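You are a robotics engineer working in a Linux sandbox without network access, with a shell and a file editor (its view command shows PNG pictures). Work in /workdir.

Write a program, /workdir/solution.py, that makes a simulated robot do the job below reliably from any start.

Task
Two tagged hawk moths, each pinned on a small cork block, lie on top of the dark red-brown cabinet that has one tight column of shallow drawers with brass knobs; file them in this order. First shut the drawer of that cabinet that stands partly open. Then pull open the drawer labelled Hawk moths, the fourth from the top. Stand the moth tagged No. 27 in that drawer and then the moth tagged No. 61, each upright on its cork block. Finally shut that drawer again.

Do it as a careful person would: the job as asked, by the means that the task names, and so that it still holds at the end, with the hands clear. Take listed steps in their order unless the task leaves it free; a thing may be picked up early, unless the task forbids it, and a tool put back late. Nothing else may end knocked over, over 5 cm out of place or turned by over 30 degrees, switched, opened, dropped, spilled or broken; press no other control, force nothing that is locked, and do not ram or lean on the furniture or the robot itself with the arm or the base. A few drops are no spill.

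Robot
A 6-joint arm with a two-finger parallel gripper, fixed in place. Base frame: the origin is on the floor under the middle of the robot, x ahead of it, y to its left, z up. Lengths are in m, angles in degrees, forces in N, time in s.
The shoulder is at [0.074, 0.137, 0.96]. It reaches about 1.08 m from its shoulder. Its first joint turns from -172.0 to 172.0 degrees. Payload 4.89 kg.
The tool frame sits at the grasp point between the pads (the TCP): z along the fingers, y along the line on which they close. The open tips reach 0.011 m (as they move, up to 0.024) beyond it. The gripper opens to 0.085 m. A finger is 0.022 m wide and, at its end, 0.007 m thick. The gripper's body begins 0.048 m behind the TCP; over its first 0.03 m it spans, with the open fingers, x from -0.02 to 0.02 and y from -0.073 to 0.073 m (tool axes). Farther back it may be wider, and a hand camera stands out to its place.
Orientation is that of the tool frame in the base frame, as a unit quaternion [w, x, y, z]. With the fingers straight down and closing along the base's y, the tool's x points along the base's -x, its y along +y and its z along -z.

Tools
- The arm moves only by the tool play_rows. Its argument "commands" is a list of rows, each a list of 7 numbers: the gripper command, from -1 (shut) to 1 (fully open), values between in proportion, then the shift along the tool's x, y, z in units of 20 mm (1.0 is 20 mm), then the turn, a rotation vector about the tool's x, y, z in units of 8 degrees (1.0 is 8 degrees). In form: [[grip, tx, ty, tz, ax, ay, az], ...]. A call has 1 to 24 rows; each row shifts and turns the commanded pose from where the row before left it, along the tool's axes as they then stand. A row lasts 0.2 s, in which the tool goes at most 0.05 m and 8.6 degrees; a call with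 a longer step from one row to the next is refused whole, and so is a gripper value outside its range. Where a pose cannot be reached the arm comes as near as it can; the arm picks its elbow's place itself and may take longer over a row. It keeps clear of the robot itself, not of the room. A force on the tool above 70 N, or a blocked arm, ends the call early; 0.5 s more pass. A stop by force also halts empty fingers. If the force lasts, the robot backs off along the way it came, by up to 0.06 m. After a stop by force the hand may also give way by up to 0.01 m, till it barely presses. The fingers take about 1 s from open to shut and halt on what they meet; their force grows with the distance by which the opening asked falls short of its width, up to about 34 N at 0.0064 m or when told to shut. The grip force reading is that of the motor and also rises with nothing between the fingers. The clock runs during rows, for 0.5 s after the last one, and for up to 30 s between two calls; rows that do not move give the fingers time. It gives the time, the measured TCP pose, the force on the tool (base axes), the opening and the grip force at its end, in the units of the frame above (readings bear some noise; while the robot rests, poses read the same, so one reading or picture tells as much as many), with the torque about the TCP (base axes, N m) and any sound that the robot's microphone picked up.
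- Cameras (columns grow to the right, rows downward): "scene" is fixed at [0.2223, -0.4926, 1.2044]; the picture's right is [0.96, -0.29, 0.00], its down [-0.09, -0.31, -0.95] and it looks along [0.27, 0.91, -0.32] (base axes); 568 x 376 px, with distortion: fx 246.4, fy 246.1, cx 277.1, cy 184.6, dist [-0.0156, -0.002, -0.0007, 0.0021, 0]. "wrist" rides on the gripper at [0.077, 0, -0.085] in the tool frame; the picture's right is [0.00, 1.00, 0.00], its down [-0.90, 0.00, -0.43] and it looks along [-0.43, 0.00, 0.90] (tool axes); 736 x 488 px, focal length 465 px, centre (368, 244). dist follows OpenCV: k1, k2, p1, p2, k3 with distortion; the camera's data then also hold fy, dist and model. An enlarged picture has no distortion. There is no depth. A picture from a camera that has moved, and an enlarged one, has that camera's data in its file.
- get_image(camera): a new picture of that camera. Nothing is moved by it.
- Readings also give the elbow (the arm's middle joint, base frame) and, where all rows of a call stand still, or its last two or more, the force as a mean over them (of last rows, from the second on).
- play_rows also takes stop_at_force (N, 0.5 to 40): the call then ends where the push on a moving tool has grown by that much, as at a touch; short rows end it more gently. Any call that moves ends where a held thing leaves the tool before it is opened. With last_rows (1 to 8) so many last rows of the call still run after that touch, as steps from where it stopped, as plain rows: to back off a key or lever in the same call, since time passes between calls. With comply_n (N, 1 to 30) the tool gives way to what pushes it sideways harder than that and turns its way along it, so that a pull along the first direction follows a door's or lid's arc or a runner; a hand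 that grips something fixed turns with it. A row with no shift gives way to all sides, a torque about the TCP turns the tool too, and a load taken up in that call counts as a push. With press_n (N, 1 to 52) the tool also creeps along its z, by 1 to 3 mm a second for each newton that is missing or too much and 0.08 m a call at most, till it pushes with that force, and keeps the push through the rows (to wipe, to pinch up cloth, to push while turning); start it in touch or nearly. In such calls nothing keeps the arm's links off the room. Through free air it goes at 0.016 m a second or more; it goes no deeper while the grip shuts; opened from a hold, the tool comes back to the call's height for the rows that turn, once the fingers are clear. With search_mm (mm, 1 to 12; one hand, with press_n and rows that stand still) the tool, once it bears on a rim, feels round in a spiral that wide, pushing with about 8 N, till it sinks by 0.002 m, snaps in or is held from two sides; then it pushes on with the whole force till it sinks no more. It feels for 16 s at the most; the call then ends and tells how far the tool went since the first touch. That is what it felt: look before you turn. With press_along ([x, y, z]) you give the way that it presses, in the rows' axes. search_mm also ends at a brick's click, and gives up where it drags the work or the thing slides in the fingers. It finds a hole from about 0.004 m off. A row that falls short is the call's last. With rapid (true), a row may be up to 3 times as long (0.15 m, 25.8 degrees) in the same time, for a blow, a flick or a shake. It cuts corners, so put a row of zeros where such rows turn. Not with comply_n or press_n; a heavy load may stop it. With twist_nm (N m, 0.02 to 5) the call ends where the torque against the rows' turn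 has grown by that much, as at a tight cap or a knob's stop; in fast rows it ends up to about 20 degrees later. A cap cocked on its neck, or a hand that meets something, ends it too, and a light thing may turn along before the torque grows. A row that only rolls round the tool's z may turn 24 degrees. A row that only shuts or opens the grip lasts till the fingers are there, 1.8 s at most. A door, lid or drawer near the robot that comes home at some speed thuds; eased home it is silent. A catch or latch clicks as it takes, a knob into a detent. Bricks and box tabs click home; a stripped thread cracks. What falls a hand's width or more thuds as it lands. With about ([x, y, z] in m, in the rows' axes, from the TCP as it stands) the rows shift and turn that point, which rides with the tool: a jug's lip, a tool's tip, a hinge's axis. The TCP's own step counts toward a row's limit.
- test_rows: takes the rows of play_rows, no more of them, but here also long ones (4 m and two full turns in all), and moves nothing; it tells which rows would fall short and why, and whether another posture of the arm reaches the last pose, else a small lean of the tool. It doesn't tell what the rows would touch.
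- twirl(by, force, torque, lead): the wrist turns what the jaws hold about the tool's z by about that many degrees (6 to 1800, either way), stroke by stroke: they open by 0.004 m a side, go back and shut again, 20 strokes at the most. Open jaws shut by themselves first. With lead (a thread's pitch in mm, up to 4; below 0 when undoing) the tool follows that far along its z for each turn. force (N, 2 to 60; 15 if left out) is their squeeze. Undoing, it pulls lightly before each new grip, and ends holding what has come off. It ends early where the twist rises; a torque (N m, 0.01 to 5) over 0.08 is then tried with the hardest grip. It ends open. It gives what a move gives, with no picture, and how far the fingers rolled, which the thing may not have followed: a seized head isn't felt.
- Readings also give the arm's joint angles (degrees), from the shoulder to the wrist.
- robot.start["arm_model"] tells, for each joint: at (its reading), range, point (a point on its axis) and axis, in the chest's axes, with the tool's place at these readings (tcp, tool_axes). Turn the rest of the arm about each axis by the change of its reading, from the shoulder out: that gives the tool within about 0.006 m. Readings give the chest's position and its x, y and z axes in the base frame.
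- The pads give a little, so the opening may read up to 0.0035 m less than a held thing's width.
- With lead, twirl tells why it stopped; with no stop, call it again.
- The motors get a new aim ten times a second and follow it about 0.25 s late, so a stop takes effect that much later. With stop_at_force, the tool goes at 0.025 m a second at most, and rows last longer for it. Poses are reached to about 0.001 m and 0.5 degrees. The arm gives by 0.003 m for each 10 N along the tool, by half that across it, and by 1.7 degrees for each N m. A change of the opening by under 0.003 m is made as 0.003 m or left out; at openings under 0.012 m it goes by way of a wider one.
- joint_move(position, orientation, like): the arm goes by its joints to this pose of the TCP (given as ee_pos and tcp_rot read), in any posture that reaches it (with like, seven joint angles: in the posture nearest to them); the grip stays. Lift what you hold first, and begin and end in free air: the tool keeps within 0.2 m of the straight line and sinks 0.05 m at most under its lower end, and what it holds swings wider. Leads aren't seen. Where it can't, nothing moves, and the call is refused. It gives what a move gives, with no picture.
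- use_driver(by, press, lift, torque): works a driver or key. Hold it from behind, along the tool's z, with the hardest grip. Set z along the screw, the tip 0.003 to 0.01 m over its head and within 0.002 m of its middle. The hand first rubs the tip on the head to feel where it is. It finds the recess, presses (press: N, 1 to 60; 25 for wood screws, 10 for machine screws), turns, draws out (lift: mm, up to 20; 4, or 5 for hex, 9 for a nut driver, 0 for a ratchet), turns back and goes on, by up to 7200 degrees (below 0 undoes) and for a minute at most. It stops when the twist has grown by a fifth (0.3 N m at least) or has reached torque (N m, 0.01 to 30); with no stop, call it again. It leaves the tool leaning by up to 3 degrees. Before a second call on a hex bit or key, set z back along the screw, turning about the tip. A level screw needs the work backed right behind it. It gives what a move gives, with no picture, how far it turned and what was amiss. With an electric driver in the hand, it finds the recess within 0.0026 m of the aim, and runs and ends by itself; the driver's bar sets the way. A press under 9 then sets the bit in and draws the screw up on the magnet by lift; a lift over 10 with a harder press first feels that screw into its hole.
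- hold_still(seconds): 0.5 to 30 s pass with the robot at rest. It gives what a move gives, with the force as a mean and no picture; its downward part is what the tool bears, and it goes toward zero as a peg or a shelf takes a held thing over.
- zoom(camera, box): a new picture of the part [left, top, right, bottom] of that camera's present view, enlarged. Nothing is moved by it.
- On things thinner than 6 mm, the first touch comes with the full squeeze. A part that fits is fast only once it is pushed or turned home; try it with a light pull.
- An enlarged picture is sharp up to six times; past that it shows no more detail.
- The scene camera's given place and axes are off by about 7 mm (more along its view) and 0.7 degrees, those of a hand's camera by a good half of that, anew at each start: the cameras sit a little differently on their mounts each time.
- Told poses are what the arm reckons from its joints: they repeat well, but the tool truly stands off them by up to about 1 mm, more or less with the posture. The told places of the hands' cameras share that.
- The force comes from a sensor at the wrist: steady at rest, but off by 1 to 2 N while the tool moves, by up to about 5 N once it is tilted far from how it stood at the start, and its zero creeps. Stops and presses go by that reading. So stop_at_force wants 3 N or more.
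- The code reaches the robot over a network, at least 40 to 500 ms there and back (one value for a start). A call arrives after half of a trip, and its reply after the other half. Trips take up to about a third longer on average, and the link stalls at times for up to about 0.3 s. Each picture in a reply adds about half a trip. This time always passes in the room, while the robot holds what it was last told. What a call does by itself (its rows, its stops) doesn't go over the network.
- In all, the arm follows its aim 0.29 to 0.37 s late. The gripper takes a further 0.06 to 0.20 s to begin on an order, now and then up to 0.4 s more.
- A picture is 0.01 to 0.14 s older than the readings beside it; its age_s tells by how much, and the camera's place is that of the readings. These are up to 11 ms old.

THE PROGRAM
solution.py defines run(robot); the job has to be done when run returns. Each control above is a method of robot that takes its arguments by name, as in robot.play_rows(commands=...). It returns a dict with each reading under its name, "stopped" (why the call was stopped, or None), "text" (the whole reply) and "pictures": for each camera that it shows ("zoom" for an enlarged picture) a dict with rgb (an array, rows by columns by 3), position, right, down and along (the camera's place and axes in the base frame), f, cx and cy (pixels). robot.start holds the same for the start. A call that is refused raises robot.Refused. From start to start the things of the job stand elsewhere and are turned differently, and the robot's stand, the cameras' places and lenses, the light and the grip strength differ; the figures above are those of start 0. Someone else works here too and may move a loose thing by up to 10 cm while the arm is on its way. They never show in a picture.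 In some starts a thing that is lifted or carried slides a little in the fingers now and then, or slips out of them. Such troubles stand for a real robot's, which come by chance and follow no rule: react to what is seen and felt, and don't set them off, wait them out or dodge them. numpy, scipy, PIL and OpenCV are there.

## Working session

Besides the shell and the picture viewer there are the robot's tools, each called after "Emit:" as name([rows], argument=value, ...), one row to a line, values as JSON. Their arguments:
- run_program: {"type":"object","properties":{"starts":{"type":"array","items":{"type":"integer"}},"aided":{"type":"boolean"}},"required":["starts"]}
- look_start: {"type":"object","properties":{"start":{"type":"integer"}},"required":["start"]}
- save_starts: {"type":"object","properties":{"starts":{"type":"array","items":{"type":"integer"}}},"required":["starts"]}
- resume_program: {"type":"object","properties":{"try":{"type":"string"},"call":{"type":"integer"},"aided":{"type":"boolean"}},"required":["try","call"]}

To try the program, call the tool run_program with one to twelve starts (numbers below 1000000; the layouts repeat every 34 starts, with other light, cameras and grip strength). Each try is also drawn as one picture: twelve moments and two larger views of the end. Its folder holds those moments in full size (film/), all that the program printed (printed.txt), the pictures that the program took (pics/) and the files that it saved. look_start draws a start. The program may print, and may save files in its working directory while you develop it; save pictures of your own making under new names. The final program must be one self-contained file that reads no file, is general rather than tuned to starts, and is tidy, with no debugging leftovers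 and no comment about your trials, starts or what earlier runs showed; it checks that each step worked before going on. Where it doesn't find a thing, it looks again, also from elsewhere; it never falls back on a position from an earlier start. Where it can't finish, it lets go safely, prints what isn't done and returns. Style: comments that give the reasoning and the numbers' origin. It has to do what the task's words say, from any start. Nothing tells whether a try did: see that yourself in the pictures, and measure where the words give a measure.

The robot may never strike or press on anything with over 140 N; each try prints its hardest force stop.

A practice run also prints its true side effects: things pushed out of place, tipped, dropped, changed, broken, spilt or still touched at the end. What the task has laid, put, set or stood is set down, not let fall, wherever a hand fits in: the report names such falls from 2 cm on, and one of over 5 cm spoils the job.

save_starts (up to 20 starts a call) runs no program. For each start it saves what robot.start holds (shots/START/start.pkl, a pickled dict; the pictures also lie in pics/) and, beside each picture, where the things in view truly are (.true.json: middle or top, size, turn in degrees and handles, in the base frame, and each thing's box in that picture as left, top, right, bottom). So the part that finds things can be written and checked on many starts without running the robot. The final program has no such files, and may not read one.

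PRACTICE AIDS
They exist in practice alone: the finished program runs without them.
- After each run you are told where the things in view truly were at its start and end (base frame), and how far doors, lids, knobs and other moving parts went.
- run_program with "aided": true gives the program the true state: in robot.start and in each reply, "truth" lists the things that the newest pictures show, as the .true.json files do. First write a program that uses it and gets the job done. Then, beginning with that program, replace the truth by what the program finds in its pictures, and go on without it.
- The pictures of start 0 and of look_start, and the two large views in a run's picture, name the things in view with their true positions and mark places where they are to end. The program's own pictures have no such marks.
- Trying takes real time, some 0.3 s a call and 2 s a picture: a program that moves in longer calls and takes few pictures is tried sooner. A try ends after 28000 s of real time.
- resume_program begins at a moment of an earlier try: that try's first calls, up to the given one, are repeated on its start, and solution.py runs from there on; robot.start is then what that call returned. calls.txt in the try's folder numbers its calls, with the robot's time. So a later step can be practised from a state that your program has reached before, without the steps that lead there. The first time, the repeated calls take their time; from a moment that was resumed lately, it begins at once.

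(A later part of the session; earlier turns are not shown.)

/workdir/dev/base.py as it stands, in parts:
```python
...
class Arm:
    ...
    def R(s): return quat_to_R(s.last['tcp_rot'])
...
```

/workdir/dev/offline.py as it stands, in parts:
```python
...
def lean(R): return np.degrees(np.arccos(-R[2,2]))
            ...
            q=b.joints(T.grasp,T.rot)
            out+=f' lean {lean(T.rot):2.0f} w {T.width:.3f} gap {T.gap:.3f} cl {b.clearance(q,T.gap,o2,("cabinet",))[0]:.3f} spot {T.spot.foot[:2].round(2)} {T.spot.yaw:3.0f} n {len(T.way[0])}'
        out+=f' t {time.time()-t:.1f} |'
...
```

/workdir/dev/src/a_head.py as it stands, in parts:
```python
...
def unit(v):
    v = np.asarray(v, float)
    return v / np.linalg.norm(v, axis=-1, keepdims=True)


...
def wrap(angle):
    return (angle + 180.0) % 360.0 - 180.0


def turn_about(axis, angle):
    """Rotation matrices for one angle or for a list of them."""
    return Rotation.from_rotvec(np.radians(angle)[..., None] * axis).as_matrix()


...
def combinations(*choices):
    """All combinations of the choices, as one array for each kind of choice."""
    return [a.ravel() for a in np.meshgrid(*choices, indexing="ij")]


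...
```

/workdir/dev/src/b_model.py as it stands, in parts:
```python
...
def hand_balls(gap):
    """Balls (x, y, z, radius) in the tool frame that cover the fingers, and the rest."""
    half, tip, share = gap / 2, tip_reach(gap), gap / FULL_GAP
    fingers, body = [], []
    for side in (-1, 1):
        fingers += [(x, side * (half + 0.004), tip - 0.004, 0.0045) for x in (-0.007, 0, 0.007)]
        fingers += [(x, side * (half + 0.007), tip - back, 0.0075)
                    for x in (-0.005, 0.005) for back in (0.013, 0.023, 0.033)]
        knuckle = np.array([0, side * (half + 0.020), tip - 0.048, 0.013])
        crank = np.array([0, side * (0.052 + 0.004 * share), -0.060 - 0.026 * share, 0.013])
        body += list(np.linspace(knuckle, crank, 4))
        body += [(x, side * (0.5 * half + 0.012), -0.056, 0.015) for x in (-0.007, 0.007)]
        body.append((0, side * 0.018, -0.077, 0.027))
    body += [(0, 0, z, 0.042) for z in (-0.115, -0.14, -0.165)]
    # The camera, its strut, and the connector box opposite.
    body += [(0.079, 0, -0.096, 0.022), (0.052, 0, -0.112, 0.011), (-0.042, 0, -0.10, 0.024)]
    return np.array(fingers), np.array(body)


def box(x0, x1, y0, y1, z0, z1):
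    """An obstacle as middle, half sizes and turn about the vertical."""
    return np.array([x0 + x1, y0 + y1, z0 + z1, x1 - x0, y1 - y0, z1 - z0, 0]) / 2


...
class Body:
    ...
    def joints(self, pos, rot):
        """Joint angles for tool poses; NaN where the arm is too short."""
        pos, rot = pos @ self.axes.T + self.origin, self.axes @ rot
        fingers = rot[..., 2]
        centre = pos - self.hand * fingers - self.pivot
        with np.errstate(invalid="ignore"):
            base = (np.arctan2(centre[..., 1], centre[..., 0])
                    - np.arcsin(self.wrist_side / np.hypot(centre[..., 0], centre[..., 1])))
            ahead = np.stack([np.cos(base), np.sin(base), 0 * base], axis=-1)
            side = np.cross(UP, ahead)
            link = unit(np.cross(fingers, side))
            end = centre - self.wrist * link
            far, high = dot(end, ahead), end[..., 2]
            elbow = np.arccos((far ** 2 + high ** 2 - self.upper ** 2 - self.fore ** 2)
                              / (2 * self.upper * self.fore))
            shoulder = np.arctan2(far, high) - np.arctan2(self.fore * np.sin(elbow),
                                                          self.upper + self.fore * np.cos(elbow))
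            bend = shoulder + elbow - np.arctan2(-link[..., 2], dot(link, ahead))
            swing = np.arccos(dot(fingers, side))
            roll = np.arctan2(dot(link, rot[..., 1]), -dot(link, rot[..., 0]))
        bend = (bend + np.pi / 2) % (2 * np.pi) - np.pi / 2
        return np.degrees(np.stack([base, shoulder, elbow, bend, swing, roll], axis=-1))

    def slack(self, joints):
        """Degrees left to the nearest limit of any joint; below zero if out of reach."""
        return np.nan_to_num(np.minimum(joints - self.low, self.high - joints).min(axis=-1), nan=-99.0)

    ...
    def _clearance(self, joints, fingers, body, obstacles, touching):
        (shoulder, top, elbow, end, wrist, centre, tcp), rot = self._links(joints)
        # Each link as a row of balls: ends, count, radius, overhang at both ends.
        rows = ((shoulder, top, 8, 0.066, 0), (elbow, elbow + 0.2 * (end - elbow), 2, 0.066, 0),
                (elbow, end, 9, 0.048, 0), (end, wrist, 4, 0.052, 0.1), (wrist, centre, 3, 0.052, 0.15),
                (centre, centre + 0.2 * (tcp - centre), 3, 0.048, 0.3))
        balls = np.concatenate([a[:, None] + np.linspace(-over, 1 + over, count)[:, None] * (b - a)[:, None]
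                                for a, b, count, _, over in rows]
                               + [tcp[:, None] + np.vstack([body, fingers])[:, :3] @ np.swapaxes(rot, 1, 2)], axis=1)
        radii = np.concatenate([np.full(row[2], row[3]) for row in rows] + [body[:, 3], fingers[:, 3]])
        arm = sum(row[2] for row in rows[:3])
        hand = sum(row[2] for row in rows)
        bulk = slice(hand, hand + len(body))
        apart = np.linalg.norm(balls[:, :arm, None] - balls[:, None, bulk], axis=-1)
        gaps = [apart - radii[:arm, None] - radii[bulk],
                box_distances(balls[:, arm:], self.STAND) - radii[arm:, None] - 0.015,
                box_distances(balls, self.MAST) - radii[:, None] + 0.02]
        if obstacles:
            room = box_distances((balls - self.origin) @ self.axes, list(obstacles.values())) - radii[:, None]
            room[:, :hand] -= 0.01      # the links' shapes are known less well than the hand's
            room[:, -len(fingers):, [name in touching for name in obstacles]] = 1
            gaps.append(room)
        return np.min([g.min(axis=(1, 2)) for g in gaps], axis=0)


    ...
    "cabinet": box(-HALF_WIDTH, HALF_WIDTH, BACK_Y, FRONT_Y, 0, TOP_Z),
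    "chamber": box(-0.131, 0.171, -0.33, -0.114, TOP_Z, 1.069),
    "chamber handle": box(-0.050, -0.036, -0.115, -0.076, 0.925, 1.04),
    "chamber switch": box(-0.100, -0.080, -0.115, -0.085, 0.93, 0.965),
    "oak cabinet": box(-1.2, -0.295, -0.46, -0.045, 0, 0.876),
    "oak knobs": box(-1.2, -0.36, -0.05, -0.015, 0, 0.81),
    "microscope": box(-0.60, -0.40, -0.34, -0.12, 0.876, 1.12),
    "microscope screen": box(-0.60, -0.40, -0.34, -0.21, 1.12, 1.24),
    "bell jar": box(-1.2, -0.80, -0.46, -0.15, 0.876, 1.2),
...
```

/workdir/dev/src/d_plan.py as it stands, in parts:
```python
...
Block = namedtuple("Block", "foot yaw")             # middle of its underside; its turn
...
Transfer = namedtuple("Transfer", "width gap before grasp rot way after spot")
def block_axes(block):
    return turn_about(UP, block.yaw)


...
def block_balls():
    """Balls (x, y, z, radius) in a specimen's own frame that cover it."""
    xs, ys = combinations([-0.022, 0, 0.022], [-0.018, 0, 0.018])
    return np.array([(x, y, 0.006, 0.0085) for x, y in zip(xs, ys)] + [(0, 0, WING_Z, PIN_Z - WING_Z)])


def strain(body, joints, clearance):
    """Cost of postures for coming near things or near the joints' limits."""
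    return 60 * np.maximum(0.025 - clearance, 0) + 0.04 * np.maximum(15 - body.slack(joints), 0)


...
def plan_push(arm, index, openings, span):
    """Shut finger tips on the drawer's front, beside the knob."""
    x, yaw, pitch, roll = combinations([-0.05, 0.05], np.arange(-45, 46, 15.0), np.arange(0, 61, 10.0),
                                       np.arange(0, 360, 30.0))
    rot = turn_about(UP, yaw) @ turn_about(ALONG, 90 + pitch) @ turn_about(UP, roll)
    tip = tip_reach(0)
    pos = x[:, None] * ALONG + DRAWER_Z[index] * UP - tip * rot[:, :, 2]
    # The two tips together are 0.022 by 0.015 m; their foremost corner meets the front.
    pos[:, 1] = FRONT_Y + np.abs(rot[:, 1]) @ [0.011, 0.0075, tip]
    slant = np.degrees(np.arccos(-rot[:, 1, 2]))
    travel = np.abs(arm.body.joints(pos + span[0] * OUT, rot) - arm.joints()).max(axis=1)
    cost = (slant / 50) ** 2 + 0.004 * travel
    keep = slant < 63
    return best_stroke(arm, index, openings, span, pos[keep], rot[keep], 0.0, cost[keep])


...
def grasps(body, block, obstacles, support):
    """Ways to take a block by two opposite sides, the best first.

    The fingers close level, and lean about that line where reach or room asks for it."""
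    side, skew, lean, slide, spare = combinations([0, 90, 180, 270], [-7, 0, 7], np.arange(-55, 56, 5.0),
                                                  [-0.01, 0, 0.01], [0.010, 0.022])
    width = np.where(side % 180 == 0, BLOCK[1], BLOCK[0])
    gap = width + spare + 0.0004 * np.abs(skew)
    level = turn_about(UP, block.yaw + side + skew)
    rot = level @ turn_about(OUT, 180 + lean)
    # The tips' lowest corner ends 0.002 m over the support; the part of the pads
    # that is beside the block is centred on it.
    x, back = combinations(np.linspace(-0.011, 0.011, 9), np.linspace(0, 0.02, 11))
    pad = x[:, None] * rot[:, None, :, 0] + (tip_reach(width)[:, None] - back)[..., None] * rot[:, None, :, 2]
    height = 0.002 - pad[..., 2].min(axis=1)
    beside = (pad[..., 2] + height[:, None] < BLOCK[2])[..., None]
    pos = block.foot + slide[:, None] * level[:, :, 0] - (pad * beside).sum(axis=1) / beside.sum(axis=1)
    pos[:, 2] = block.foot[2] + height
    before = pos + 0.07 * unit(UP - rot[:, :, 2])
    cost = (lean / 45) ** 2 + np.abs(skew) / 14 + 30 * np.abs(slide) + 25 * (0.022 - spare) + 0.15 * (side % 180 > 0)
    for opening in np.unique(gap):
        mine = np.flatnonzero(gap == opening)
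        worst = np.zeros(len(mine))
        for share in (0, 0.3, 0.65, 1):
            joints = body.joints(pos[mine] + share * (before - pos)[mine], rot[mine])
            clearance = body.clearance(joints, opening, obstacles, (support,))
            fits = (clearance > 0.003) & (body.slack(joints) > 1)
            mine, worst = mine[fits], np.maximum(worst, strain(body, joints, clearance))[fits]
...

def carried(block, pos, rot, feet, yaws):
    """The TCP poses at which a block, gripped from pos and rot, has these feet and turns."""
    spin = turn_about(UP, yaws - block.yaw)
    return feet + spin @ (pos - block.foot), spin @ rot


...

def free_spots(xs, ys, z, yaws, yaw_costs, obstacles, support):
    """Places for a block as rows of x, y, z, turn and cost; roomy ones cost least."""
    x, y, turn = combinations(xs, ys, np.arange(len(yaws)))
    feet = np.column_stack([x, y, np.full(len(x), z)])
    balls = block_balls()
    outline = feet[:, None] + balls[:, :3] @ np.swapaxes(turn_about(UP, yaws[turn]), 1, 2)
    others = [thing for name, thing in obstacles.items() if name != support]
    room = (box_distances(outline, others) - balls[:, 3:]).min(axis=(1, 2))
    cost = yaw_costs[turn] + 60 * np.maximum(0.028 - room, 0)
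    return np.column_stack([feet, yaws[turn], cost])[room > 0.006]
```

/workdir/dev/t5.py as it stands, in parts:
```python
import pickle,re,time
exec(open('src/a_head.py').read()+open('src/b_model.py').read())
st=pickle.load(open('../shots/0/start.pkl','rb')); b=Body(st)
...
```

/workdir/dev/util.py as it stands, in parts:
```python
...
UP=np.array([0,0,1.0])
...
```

View /workdir/dev/t.png

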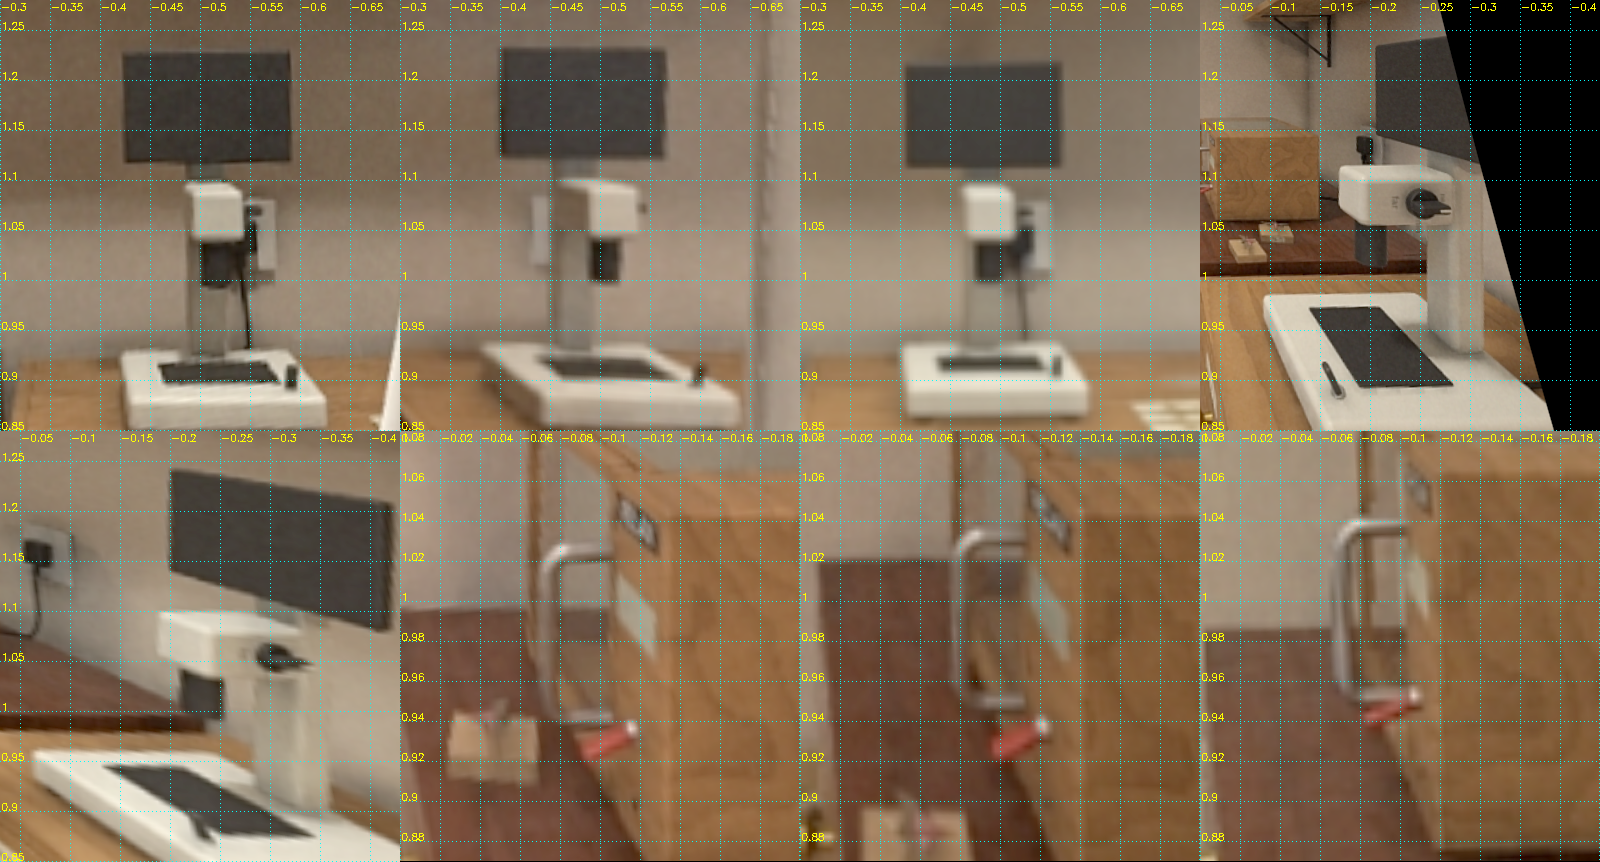

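```bash
cd /workdir/dev && python3 - <<'E'
import re
s=open('src/b_model.py').read()
s=s.replace('''        rows = ((shoulder, top, 8, 0.066, 0), (elbow, elbow + 0.2 * (end - elbow), 2, 0.066, 0),
                (elbow, end, 9, 0.048, 0), (end, wrist, 4, 0.052, 0.1), (wrist, centre, 3, 0.052, 0.15),
                (centre, centre + 0.2 * (tcp - centre), 3, 0.048, 0.3))''','''        rows = ((shoulder, top, 8, 0.066, 0), (elbow, elbow + 0.2 * (end - elbow), 2, 0.062, 0),
                (elbow, end, 11, 0.045, 0), (end, wrist, 5, 0.044, 0.15), (wrist, centre, 4, 0.044, 0.15),
                (centre, centre + 0.15 * (tcp - centre), 3, 0.042, 0.5))''')
s=s.replace("room[:, :hand] -= 0.01      # the","room[:, :hand] -= 0.004     # the")
s=s.replace("body += [(0, 0, z, 0.042) for z in (-0.115, -0.14, -0.165)]","body += [(0, 0, z, 0.040) for z in (-0.112, -0.13, -0.148, -0.166)]")
s=s.replace('''    "chamber": box(-0.131, 0.171, -0.33, -0.114, TOP_Z, 1.069),
    "chamber handle": box(-0.050, -0.036, -0.115, -0.076, 0.925, 1.04),
    "chamber switch": box(-0.100, -0.080, -0.115, -0.085, 0.93, 0.965),''','''    "chamber": box(-0.131, 0.171, -0.33, -0.116, TOP_Z, 1.069),
    "chamber door": box(-0.055, 0.171, -0.12, -0.110, TOP_Z, 1.069),
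    "chamber handle": box(-0.050, -0.036, -0.12, -0.076, 0.931, 1.034),
    "chamber switch": box(-0.098, -0.082, -0.12, -0.086, 0.932, 0.962),''')
s=s.replace('''    "microscope": box(-0.60, -0.40, -0.34, -0.12, 0.876, 1.12),
    "microscope screen": box(-0.60, -0.40, -0.34, -0.21, 1.12, 1.24),''','''    "microscope foot": box(-0.595, -0.405, -0.335, -0.125, 0.876, 0.915),
    "microscope head": box(-0.56, -0.465, -0.335, -0.165, 0.876, 1.11),
    "microscope screen": box(-0.59, -0.41, -0.335, -0.275, 1.11, 1.24),''')
s=s.replace("swing = np.arccos(dot(fingers, side))","swing = np.arccos(np.clip(dot(fingers, side), -1, 1))")
open('src/b_model.py','w').write(s)
s=open('src/d_plan.py').read()
s=s.replace("slant = np.degrees(np.arccos(-rot[:, 1, 2]))","slant = np.degrees(np.arccos(np.minimum(-rot[:, 1, 2], 1)))")
a=s.index("def carried("); b=s.index("def free_spots(")
s=s[:a]+'''class Carry:
    """Level ways for a block in one grasp.  A corner is x, y, z of its foot and its turn."""

    def __init__(self, body, block, width, pos, rot, obstacles):
        self.body, self.block, self.width, self.pos, self.rot = body, block, width, pos, rot
        self.obstacles = obstacles
        balls = block_balls()
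        self.load = np.column_stack([(block.foot + balls[:, :3] @ block_axes(block).T - pos) @ rot, balls[:, 3]])

    def poses(self, corners):
        spin = turn_about(UP, corners[:, 3] - self.block.yaw)
        return corners[:, :3] + spin @ (self.pos - self.block.foot), spin @ self.rot

    @staticmethod
    def steps(corners):
        """0.018 m and 5 degrees a row: slow enough for the arm to keep to the corners."""
        corners = np.array(corners)
        legs = np.diff(corners, axis=0)
        counts = np.maximum(np.linalg.norm(legs[:, :3], axis=1) / 0.018, np.abs(legs[:, 3]) / 5).astype(int) + 2
        return np.vstack([corners[:1]] + [np.linspace(a, b, n)[1:] for a, b, n in zip(corners, corners[1:], counts)])

    def clear(self, corners, end, support):
        """Whether the way is free; the margin grows with the distance from its tight end."""
        way = self.steps(corners)
        joints = self.body.joints(*self.poses(way))
        if self.body.slack(joints).min() < 1 or np.abs(np.diff(joints, axis=0)).max(initial=0) > 14:
            return False
        away = np.linalg.norm(way[:, :3] - end, axis=1)
        need = np.minimum(0.003 + 0.12 * np.maximum(away - 0.04, 0), 0.012)
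        return bool(np.all(self.body.clearance(joints, self.width, self.obstacles, support, self.load) >= need))

    def exits(self, support):
        """Ways from the block's place to free air in front of the cabinet, low ones first."""
        x, y, z = self.block.foot
        for high, aside, out in itertools.product((0.02, PIN_Z + 0.014), (0, -0.04, 0.04), (0.07, 0.14)):
            if support != "cabinet":
                high += FLOOR_DROP + RIM_RISE
            for way in ([(x, y, z + high)], [(x, y, z + 0.01), (x + aside, y + 0.03, z + high)]):
                corners = [(*point, self.block.yaw) for point in [*way, (x + aside, max(out, y), z + high)]]
                if self.clear(corners, self.block.foot, (support,)):
                    yield corners
                    break

    def entry(self, start, spot, support):
        """Corners from a place in free air to just over the spot, or None."""
        x, y, z = spot.foot
        over = z + (PIN_Z + 0.014 if support == "cabinet" else FLOOR_DROP + RIM_RISE + 0.02)
        turn = wrap(spot.yaw - start[3])
        for yaw in (start[3] + turn, start[3] + turn - np.copysign(360, turn)):
            for way in ([], [(*start[:3], yaw)], [(x, max(y, start[1]) + 0.05, over + 0.05, yaw)],
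                        [(x, max(y, start[1]) + 0.05, over + 0.05, start[3])]):
                corners = [*way, (x, y, over, yaw), (x, y, z + 0.012, yaw)]
                if abs(yaw - start[3]) < 270 and self.clear([start, *corners], spot.foot, ()):
                    return corners
        return None


def plan_transfer(body, block, support, spots, spot_support, obstacles):
    """A grasp, a way and a spot that suit each other, or None.

    Spots are rows of x, y, z, turn and cost; obstacles do not include the block."""
    for width, gap, before, pos, rot in grasps(body, block, obstacles, support)[:80]:
        carry = Carry(body, block, width, pos, rot, obstacles)
        exits = list(itertools.islice(carry.exits(support), 2))
        if not exits:
            continue
        ends, end_rots = carry.poses(spots)
        backs = 0.07 * unit(UP - end_rots[:, :, 2])
        alive, cost = np.arange(len(spots)), spots[:, 4] + 0.001 * np.abs(wrap(spots[:, 3] - block.yaw))
        for share in (0, 0.5, 1):
            joints = body.joints((ends + share * backs)[alive], end_rots[alive])
            clearance = body.clearance(joints, width + 0.016, obstacles, (spot_support,))
            cost[alive] += strain(body, joints, clearance) / 2
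            alive = alive[(clearance > 0.006) & (body.slack(joints) > 1)]
        for i, leave in itertools.product(alive[np.argsort(cost[alive])][:30:5], exits):
            spot = Block(spots[i, :3], spots[i, 3])
            arrive = carry.entry(leave[-1], spot, spot_support)
            if arrive is not None:
                way = carry.poses(carry.steps([(*block.foot, block.yaw), *leave, *arrive])[1:])
                return Transfer(width, gap, before, pos, rot, way, backs[i], spot)
    return None


'''+s[b:]
open('src/d_plan.py','w').write(s)
E
(python3 offline.py $(seq 0 16) > o1.txt &  python3 offline.py $(seq 17 33) > o2.txt; wait); cat o1.txt o2.txt | cut -d'|' -f2- | cat -n
```

```text
     1	 lean 15 w 0.048 gap 0.070 cl 0.025 spot [-0.14  0.26] 270 n 31 t 0.5 | NONE(854) t 4.2 | 764
     2	 lean 25 w 0.048 gap 0.070 cl 0.022 spot [-0.08  0.03] 270 n 26 t 0.2 | lean 20 w 0.048 gap 0.070 cl 0.039 spot [-0.14  0.04] 270 n 34 t 0.2 | 764
     3	 lean 40 w 0.056 gap 0.081 cl 0.026 spot [-0.08  0.03] 180 n 27 t 0.1 | lean 15 w 0.056 gap 0.066 cl 0.024 spot [-0.14  0.04]   0 n 32 t 0.2 | 764
     4	 lean 25 w 0.056 gap 0.078 cl 0.020 spot [-0.08  0.03]   0 n 26 t 0.3 | lean  0 w 0.048 gap 0.070 cl 0.017 spot [-0.14  0.06] 330 n 41 t 0.4 | 764
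     5	 lean 20 w 0.048 gap 0.070 cl 0.023 spot [-0.14  0.04] 270 n 36 t 0.2 | lean 20 w 0.048 gap 0.070 cl 0.012 spot [-0.14  0.04]  90 n 27 t 0.3 | 764
     6	 lean 40 w 0.048 gap 0.073 cl 0.025 spot [-0.12  0.03] 270 n 28 t 0.2 | lean 15 w 0.048 gap 0.070 cl 0.028 spot [-0.14  0.04] 270 n 31 t 0.3 | 764
     7	 lean 15 w 0.056 gap 0.078 cl 0.030 spot [-0.14  0.04] 180 n 27 t 0.3 | lean 30 w 0.056 gap 0.078 cl 0.020 spot [-0.14  0.03]   0 n 36 t 0.2 | 764
     8	 lean 15 w 0.056 gap 0.078 cl 0.023 spot [-0.14  0.04] 180 n 42 t 0.4 | lean  0 w 0.048 gap 0.070 cl 0.031 spot [-0.14  0.26]  90 n 37 t 0.4 | 764
     9	 lean  0 w 0.056 gap 0.078 cl 0.031 spot [-0.14  0.26] 180 n 40 t 0.5 | lean 20 w 0.048 gap 0.070 cl 0.004 spot [-0.14  0.04] 270 n 46 t 0.3 | 764
    10	 lean 25 w 0.048 gap 0.073 cl 0.006 spot [-0.1   0.03] 270 n 26 t 0.4 | lean 10 w 0.056 gap 0.078 cl 0.023 spot [-0.14  0.26] 180 n 45 t 0.3 | 764
    11	 lean 15 w 0.056 gap 0.078 cl 0.025 spot [-0.08  0.04]   0 n 26 t 0.3 | lean 15 w 0.056 gap 0.078 cl 0.025 spot [-0.14  0.04]   0 n 42 t 0.2 | 764
    12	 lean 15 w 0.056 gap 0.078 cl 0.016 spot [-0.14  0.04]   0 n 39 t 0.3 | lean 20 w 0.048 gap 0.070 cl 0.021 spot [-0.14  0.04]  90 n 26 t 0.3 | 764
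    13	 NONE(226) t 6.3 | lean 10 w 0.048 gap 0.070 cl 0.024 spot [-0.14  0.05] 270 n 27 t 0.5 | 764
    14	 lean 25 w 0.056 gap 0.078 cl 0.020 spot [-0.14  0.04] 180 n 39 t 0.3 | lean  5 w 0.048 gap 0.070 cl 0.021 spot [-0.14  0.06] 270 n 43 t 0.4 | 764
    15	 lean 20 w 0.056 gap 0.078 cl 0.007 spot [-0.16  0.03] 180 n 30 t 0.3 | lean 15 w 0.048 gap 0.058 cl 0.014 spot [-0.14  0.04]  90 n 43 t 0.3 | 764
    16	 lean 35 w 0.056 gap 0.078 cl 0.033 spot [-0.14  0.03]   0 n 39 t 0.1 | lean 15 w 0.056 gap 0.078 cl 0.026 spot [-0.14  0.04]   0 n 28 t 0.2 | 764
    17	 lean nan w 0.048 gap 0.070 cl 0.027 spot [-0.14  0.06] 270 n 36 t 0.6 | NONE(338) t 6.0 | 764
    18	 lean  0 w 0.048 gap 0.070 cl 0.037 spot [-0.14  0.06] 180 n 27 t 0.6 | lean 15 w 0.048 gap 0.070 cl 0.029 spot [-0.14  0.04]  30 n 48 t 0.3 | 764
    19	 lean 15 w 0.056 gap 0.078 cl 0.025 spot [-0.14  0.04] 180 n 34 t 0.3 | lean 40 w 0.048 gap 0.073 cl 0.027 spot [-0.12  0.03]  90 n 27 t 0.1 | 764
    20	 lean 25 w 0.048 gap 0.070 cl 0.023 spot [-0.14  0.04]  90 n 30 t 0.3 | lean 10 w 0.056 gap 0.078 cl 0.023 spot [-0.14  0.05] 180 n 41 t 0.3 | 764
    21	 lean  0 w 0.056 gap 0.078 cl 0.030 spot [-0.14  0.26] 180 n 40 t 0.6 | NONE(62) t 5.5 | 764
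    22	 lean 10 w 0.056 gap 0.078 cl 0.024 spot [-0.14  0.05] 180 n 26 t 0.5 | lean 15 w 0.056 gap 0.078 cl 0.020 spot [-0.14  0.04]   0 n 44 t 0.4 | 764
    23	 NONE(2) t 0.3 | lean  0 w 0.048 gap 0.070 cl 0.027 spot [-0.14  0.26]  90 n 33 t 0.5 | 764
    24	 lean 10 w 0.048 gap 0.070 cl 0.026 spot [-0.14  0.26]  90 n 67 t 0.2 | lean  0 w 0.048 gap 0.070 cl 0.030 spot [-0.14  0.26]  90 n 34 t 0.3 | 764
    25	 lean 25 w 0.056 gap 0.078 cl 0.005 spot [-0.08  0.03]   0 n 37 t 0.2 | lean 20 w 0.048 gap 0.070 cl 0.013 spot [-0.14  0.04] 270 n 27 t 0.2 | 764
    26	 lean 25 w 0.048 gap 0.070 cl 0.028 spot [-0.08  0.03] 270 n 26 t 0.5 | lean  0 w 0.048 gap 0.070 cl 0.033 spot [-0.14  0.26]  90 n 39 t 0.6 | 764
    27	 lean 20 w 0.056 gap 0.078 cl 0.015 spot [-0.16  0.03]   0 n 27 t 0.4 | lean  0 w 0.048 gap 0.070 cl 0.037 spot [-0.14  0.26]  90 n 40 t 0.6 | 764
    28	 lean 35 w 0.056 gap 0.078 cl 0.020 spot [-0.14  0.03] 180 n 40 t 0.2 | lean 25 w 0.056 gap 0.078 cl 0.023 spot [-0.14  0.04]   0 n 36 t 0.2 | 764
    29	 lean 30 w 0.048 gap 0.070 cl 0.006 spot [-0.08  0.03] 270 n 27 t 0.4 | lean 10 w 0.048 gap 0.070 cl 0.023 spot [-0.14  0.05] 270 n 39 t 0.3 | 764
    30	 lean 30 w 0.048 gap 0.070 cl 0.013 spot [-0.12  0.03] 270 n 26 t 0.2 | lean 20 w 0.056 gap 0.078 cl 0.031 spot [-0.14  0.04]   0 n 33 t 0.4 | 764
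    31	 NONE(0) t 0.1 | lean 10 w 0.056 gap 0.078 cl 0.038 spot [-0.14  0.26] 180 n 35 t 0.3 | 764
    32	 lean 25 w 0.048 gap 0.061 cl 0.004 spot [-0.1   0.03]  90 n 26 t 0.1 | lean 35 w 0.056 gap 0.078 cl 0.029 spot [-0.14  0.03]   0 n 38 t 0.1 | 764
    33	 lean  0 w 0.056 gap 0.078 cl 0.038 spot [-0.14  0.26] 180 n 31 t 0.5 | NONE(66) t 4.1 | 764
    34	 lean  5 w 0.048 gap 0.070 cl 0.026 spot [-0.14  0.06] 270 n 29 t 0.5 | NONE(206) t 6.5 | 764/workdir/dev/offline.py:13: RuntimeWarning: invalid value encountered in arccos
  def lean(R): return np.degrees(np.arccos(-R[2,2]))
```

```bash
cd /workdir/dev && python3 - <<'E'
s=open('src/d_plan.py').read()
s=s.replace("itertools.product((0.02, PIN_Z + 0.014), (0, -0.04, 0.04), (0.07, 0.14))","itertools.product((0.02, PIN_Z + 0.02), (0, -0.04, 0.04), (0.07, 0.14))")
s=s.replace('over = z + (PIN_Z + 0.014 if','over = z + (PIN_Z + 0.02 if')
s=s.replace('''    side, skew, lean, slide, spare = combinations([0, 90, 180, 270], [-7, 0, 7], np.arange(-55, 56, 5.0),
                                                  [-0.01, 0, 0.01], [0.010, 0.022])
    width = np.where(side % 180 == 0, BLOCK[1], BLOCK[0])
    gap = width + spare + 0.0004 * np.abs(skew)
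''','''    side, skew, lean, slide, spare = combinations([0, 90, 180, 270], np.arange(-28, 29, 7.0), np.arange(-55, 56, 5.0),
                                                  [-0.009, 0, 0.009], [0.009, 0.020])
    width = np.where(side % 180 == 0, BLOCK[1], BLOCK[0])
    # Fingers (0.022 m wide) that come askew need more room; shutting, they square the block.
    askew = np.radians(np.abs(skew))
    gap = np.minimum(np.round((width / np.cos(askew) + 0.022 * np.tan(askew) + spare) / 0.003) * 0.003, FULL_GAP)
''')
s=s.replace("cost = (lean / 45) ** 2 + np.abs(skew) / 14 + 30 * np.abs(slide) + 25 * (0.022 - spare) + 0.15 * (side % 180 > 0)",
"cost = (lean / 45) ** 2 + np.abs(skew) / 14 + 40 * np.abs(slide) + 40 * (0.02 - spare) + 0.15 * (side % 180 > 0)")
s=s.replace("cost = yaw_costs[turn] + 60 * np.maximum(0.028 - room, 0)","cost = yaw_costs[turn] + 110 * np.maximum(0.028 - room, 0)")
open('src/d_plan.py','w').write(s)
s=open('offline.py').read()
s=s.replace("np.arccos(-R[2,2])","np.arccos(min(1,-R[2,2]))").replace("f' lean {lean(T.rot):2.0f} w","f' lean {lean(T.rot):2.0f} sk {(np.degrees(np.arctan2(T.rot[1,1],T.rot[0,1]))-bl[i].yaw+45)%90-45:3.0f} w")
open('offline.py','w').write(s)
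E
export OMP_NUM_THREADS=1 OPENBLAS_NUM_THREADS=1; (python3 offline.py $(seq 0 16) > o1.txt &  python3 offline.py $(seq 17 33) > o2.txt; wait); cat o1.txt o2.txt | sed 's/push.*shut [0-9]* t [0-9.]*//; s/ | 764//; s/ w 0\./ w /g; s/gap 0\./g/g; s/spot//g'
```

```text
0  | lean 15 sk   0 w 048 g069 cl 0.025  [-0.14  0.04] 270 n 27 t 2.6 | lean  5 sk   0 w 048 g069 cl 0.019  [-0.14  0.05] 240 n 35 t 2.0
1  | lean 25 sk   0 w 048 g069 cl 0.021  [-0.14  0.04] 270 n 26 t 0.7 | lean 20 sk   0 w 048 g069 cl 0.039  [-0.14  0.04] 270 n 34 t 0.7
2  | lean 45 sk   7 w 056 g078 cl 0.026  [0.06 0.03] 180 n 27 t 0.4 | lean 15 sk  -0 w 056 g075 cl 0.020  [-0.14  0.04]   0 n 32 t 0.6
3  | lean 25 sk  -0 w 056 g075 cl 0.015  [-0.14  0.04]   0 n 28 t 1.0 | lean  5 sk   0 w 048 g069 cl 0.014  [-0.14  0.05] 300 n 46 t 0.9
4  | lean 20 sk   0 w 048 g069 cl 0.023  [-0.14  0.04] 270 n 36 t 0.6 | lean 20 sk   0 w 048 g069 cl 0.011  [-0.14  0.04]  90 n 27 t 0.7
5  | lean 40 sk   7 w 048 g072 cl 0.025  [-0.12  0.03] 270 n 28 t 0.4 | lean 15 sk   0 w 048 g069 cl 0.028  [-0.14  0.04] 270 n 31 t 1.2
6  | lean 15 sk   0 w 056 g075 cl 0.030  [-0.14  0.04] 180 n 27 t 1.0 | lean 30 sk   0 w 056 g075 cl 0.019  [-0.14  0.04]   0 n 36 t 0.5
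7  | lean 15 sk   0 w 056 g075 cl 0.023  [-0.14  0.04] 180 n 42 t 0.8 | lean  0 sk   0 w 048 g069 cl 0.032  [-0.14  0.05] 300 n 33 t 1.5
8  | lean  0 sk  -0 w 056 g075 cl 0.031  [-0.14  0.26] 180 n 40 t 1.5 | lean 20 sk   0 w 048 g069 cl 0.004  [-0.14  0.04] 270 n 47 t 0.4
9  | lean 25 sk  -7 w 048 g072 cl 0.005  [-0.1   0.03] 270 n 26 t 1.3 | lean 10 sk   0 w 056 g075 cl 0.023  [-0.14  0.26] 180 n 45 t 1.2
10  | lean 15 sk  -0 w 056 g075 cl 0.024  [-0.14  0.04]   0 n 26 t 1.6 | lean 15 sk   0 w 056 g075 cl 0.025  [-0.14  0.26] 180 n 61 t 0.9
11  | lean 15 sk   0 w 056 g075 cl 0.016  [-0.14  0.04]   0 n 39 t 0.7 | lean 20 sk  -0 w 048 g069 cl 0.020  [-0.14  0.04]  90 n 26 t 1.1
12  | lean 25 sk   0 w 056 g075 cl 0.024  [-0.14  0.04] 180 n 40 t 1.2 | lean 10 sk   0 w 048 g069 cl 0.024  [-0.14  0.04] 270 n 27 t 1.7
13  | lean 25 sk   0 w 056 g075 cl 0.021  [-0.14  0.04] 180 n 39 t 0.8 | lean  5 sk   0 w 048 g069 cl 0.021  [-0.14  0.05] 300 n 42 t 0.9
14  | lean 20 sk   0 w 056 g075 cl 0.007  [-0.16  0.03] 180 n 30 t 0.8 | lean 20 sk   0 w 048 g069 cl 0.011  [-0.14  0.04]  90 n 43 t 0.9
15  | lean 35 sk  -0 w 056 g075 cl 0.034  [-0.14  0.04]   0 n 38 t 0.2 | lean 15 sk  -0 w 056 g075 cl 0.026  [-0.14  0.04]   0 n 28 t 0.8
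16  | lean  0 sk   0 w 048 g069 cl 0.027  [-0.14  0.05] 240 n 30 t 2.2 | lean  5 sk   0 w 048 g069 cl 0.028  [-0.14  0.26]  90 n 45 t 0.8
17  | lean  0 sk  -0 w 048 g069 cl 0.037  [-0.14  0.05] 120 n 27 t 2.3 | lean 15 sk   0 w 048 g069 cl 0.028  [-0.14  0.04]  30 n 47 t 0.9
18  | lean 15 sk   0 w 056 g075 cl 0.025  [-0.14  0.04] 180 n 34 t 0.9 | lean 45 sk   0 w 048 g069 cl 0.030  [-0.14  0.04]  90 n 28 t 0.4
19  | lean 25 sk  -0 w 048 g069 cl 0.023  [-0.14  0.04]  90 n 30 t 1.1 | lean 10 sk   0 w 056 g075 cl 0.023  [-0.14  0.04] 180 n 41 t 1.3
20  | lean  0 sk   0 w 056 g075 cl 0.031  [-0.14  0.26] 180 n 40 t 1.1 | lean 15 sk   0 w 056 g075 cl 0.012  [-0.14  0.04] 180 n 44 t 0.6
21  | lean 10 sk   0 w 056 g075 cl 0.024  [-0.14  0.04] 180 n 26 t 1.6 | lean 15 sk  -0 w 056 g075 cl 0.020  [-0.14  0.04]   0 n 44 t 1.0
22  | lean 45 sk -14 w 056 g084 cl 0.006  [-0.18  0.02]   0 n 41 t 0.3 | lean  0 sk   0 w 048 g069 cl 0.027  [-0.14  0.05] 120 n 31 t 1.5
23  | lean 10 sk   0 w 048 g069 cl 0.026  [-0.14  0.26]  90 n 67 t 0.8 | lean  0 sk   0 w 048 g069 cl 0.030  [-0.14  0.05] 120 n 29 t 1.0
24  | lean 25 sk   0 w 056 g075 cl 0.006  [-0.16  0.03]   0 n 36 t 0.4 | lean 20 sk   0 w 048 g069 cl 0.012  [-0.14  0.04] 270 n 27 t 0.6
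25  | lean 25 sk   0 w 048 g069 cl 0.028  [-0.14  0.04] 270 n 27 t 0.9 | lean  0 sk  -0 w 048 g069 cl 0.033  [-0.14  0.05] 120 n 36 t 1.5
26  | lean 20 sk   0 w 056 g075 cl 0.015  [-0.16  0.03]   0 n 27 t 0.7 | lean  0 sk   0 w 048 g069 cl 0.037  [-0.14  0.05] 300 n 43 t 1.3
27  | lean 35 sk   0 w 056 g075 cl 0.021  [-0.14  0.04] 180 n 40 t 0.3 | lean 25 sk  -0 w 056 g075 cl 0.024  [-0.14  0.04]   0 n 36 t 0.4
28  | lean 30 sk   0 w 048 g069 cl 0.005  [-0.14  0.04] 270 n 27 t 0.9 | lean 10 sk   0 w 048 g069 cl 0.023  [-0.14  0.04] 270 n 39 t 0.7
29  | lean 30 sk   0 w 048 g069 cl 0.012  [-0.14  0.04] 270 n 26 t 0.5 | lean 20 sk  -0 w 056 g075 cl 0.031  [-0.14  0.04]   0 n 33 t 1.0
30  | lean 45 sk  21 w 056 g085 cl 0.014  [-0.08  0.03] 150 n 28 t 0.6 | lean 10 sk   0 w 056 g075 cl 0.038  [-0.14  0.04]   0 n 32 t 1.1
31  | lean 30 sk -14 w 048 g075 cl 0.009  [-0.1   0.03]  90 n 26 t 0.4 | lean 35 sk   0 w 056 g075 cl 0.029  [-0.14  0.04]   0 n 37 t 0.4
32  | lean  0 sk   0 w 056 g075 cl 0.039  [-0.14  0.26] 180 n 31 t 1.5 | lean 15 sk  -7 w 056 g078 cl 0.014  [-0.14  0.04]   0 n 43 t 0.7
33  | lean  5 sk   0 w 048 g069 cl 0.026  [-0.14  0.05] 300 n 29 t 1.7 | lean 10 sk  -0 w 048 g069 cl 0.010  [-0.14  0.04]  90 n 39 t 1.1
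```

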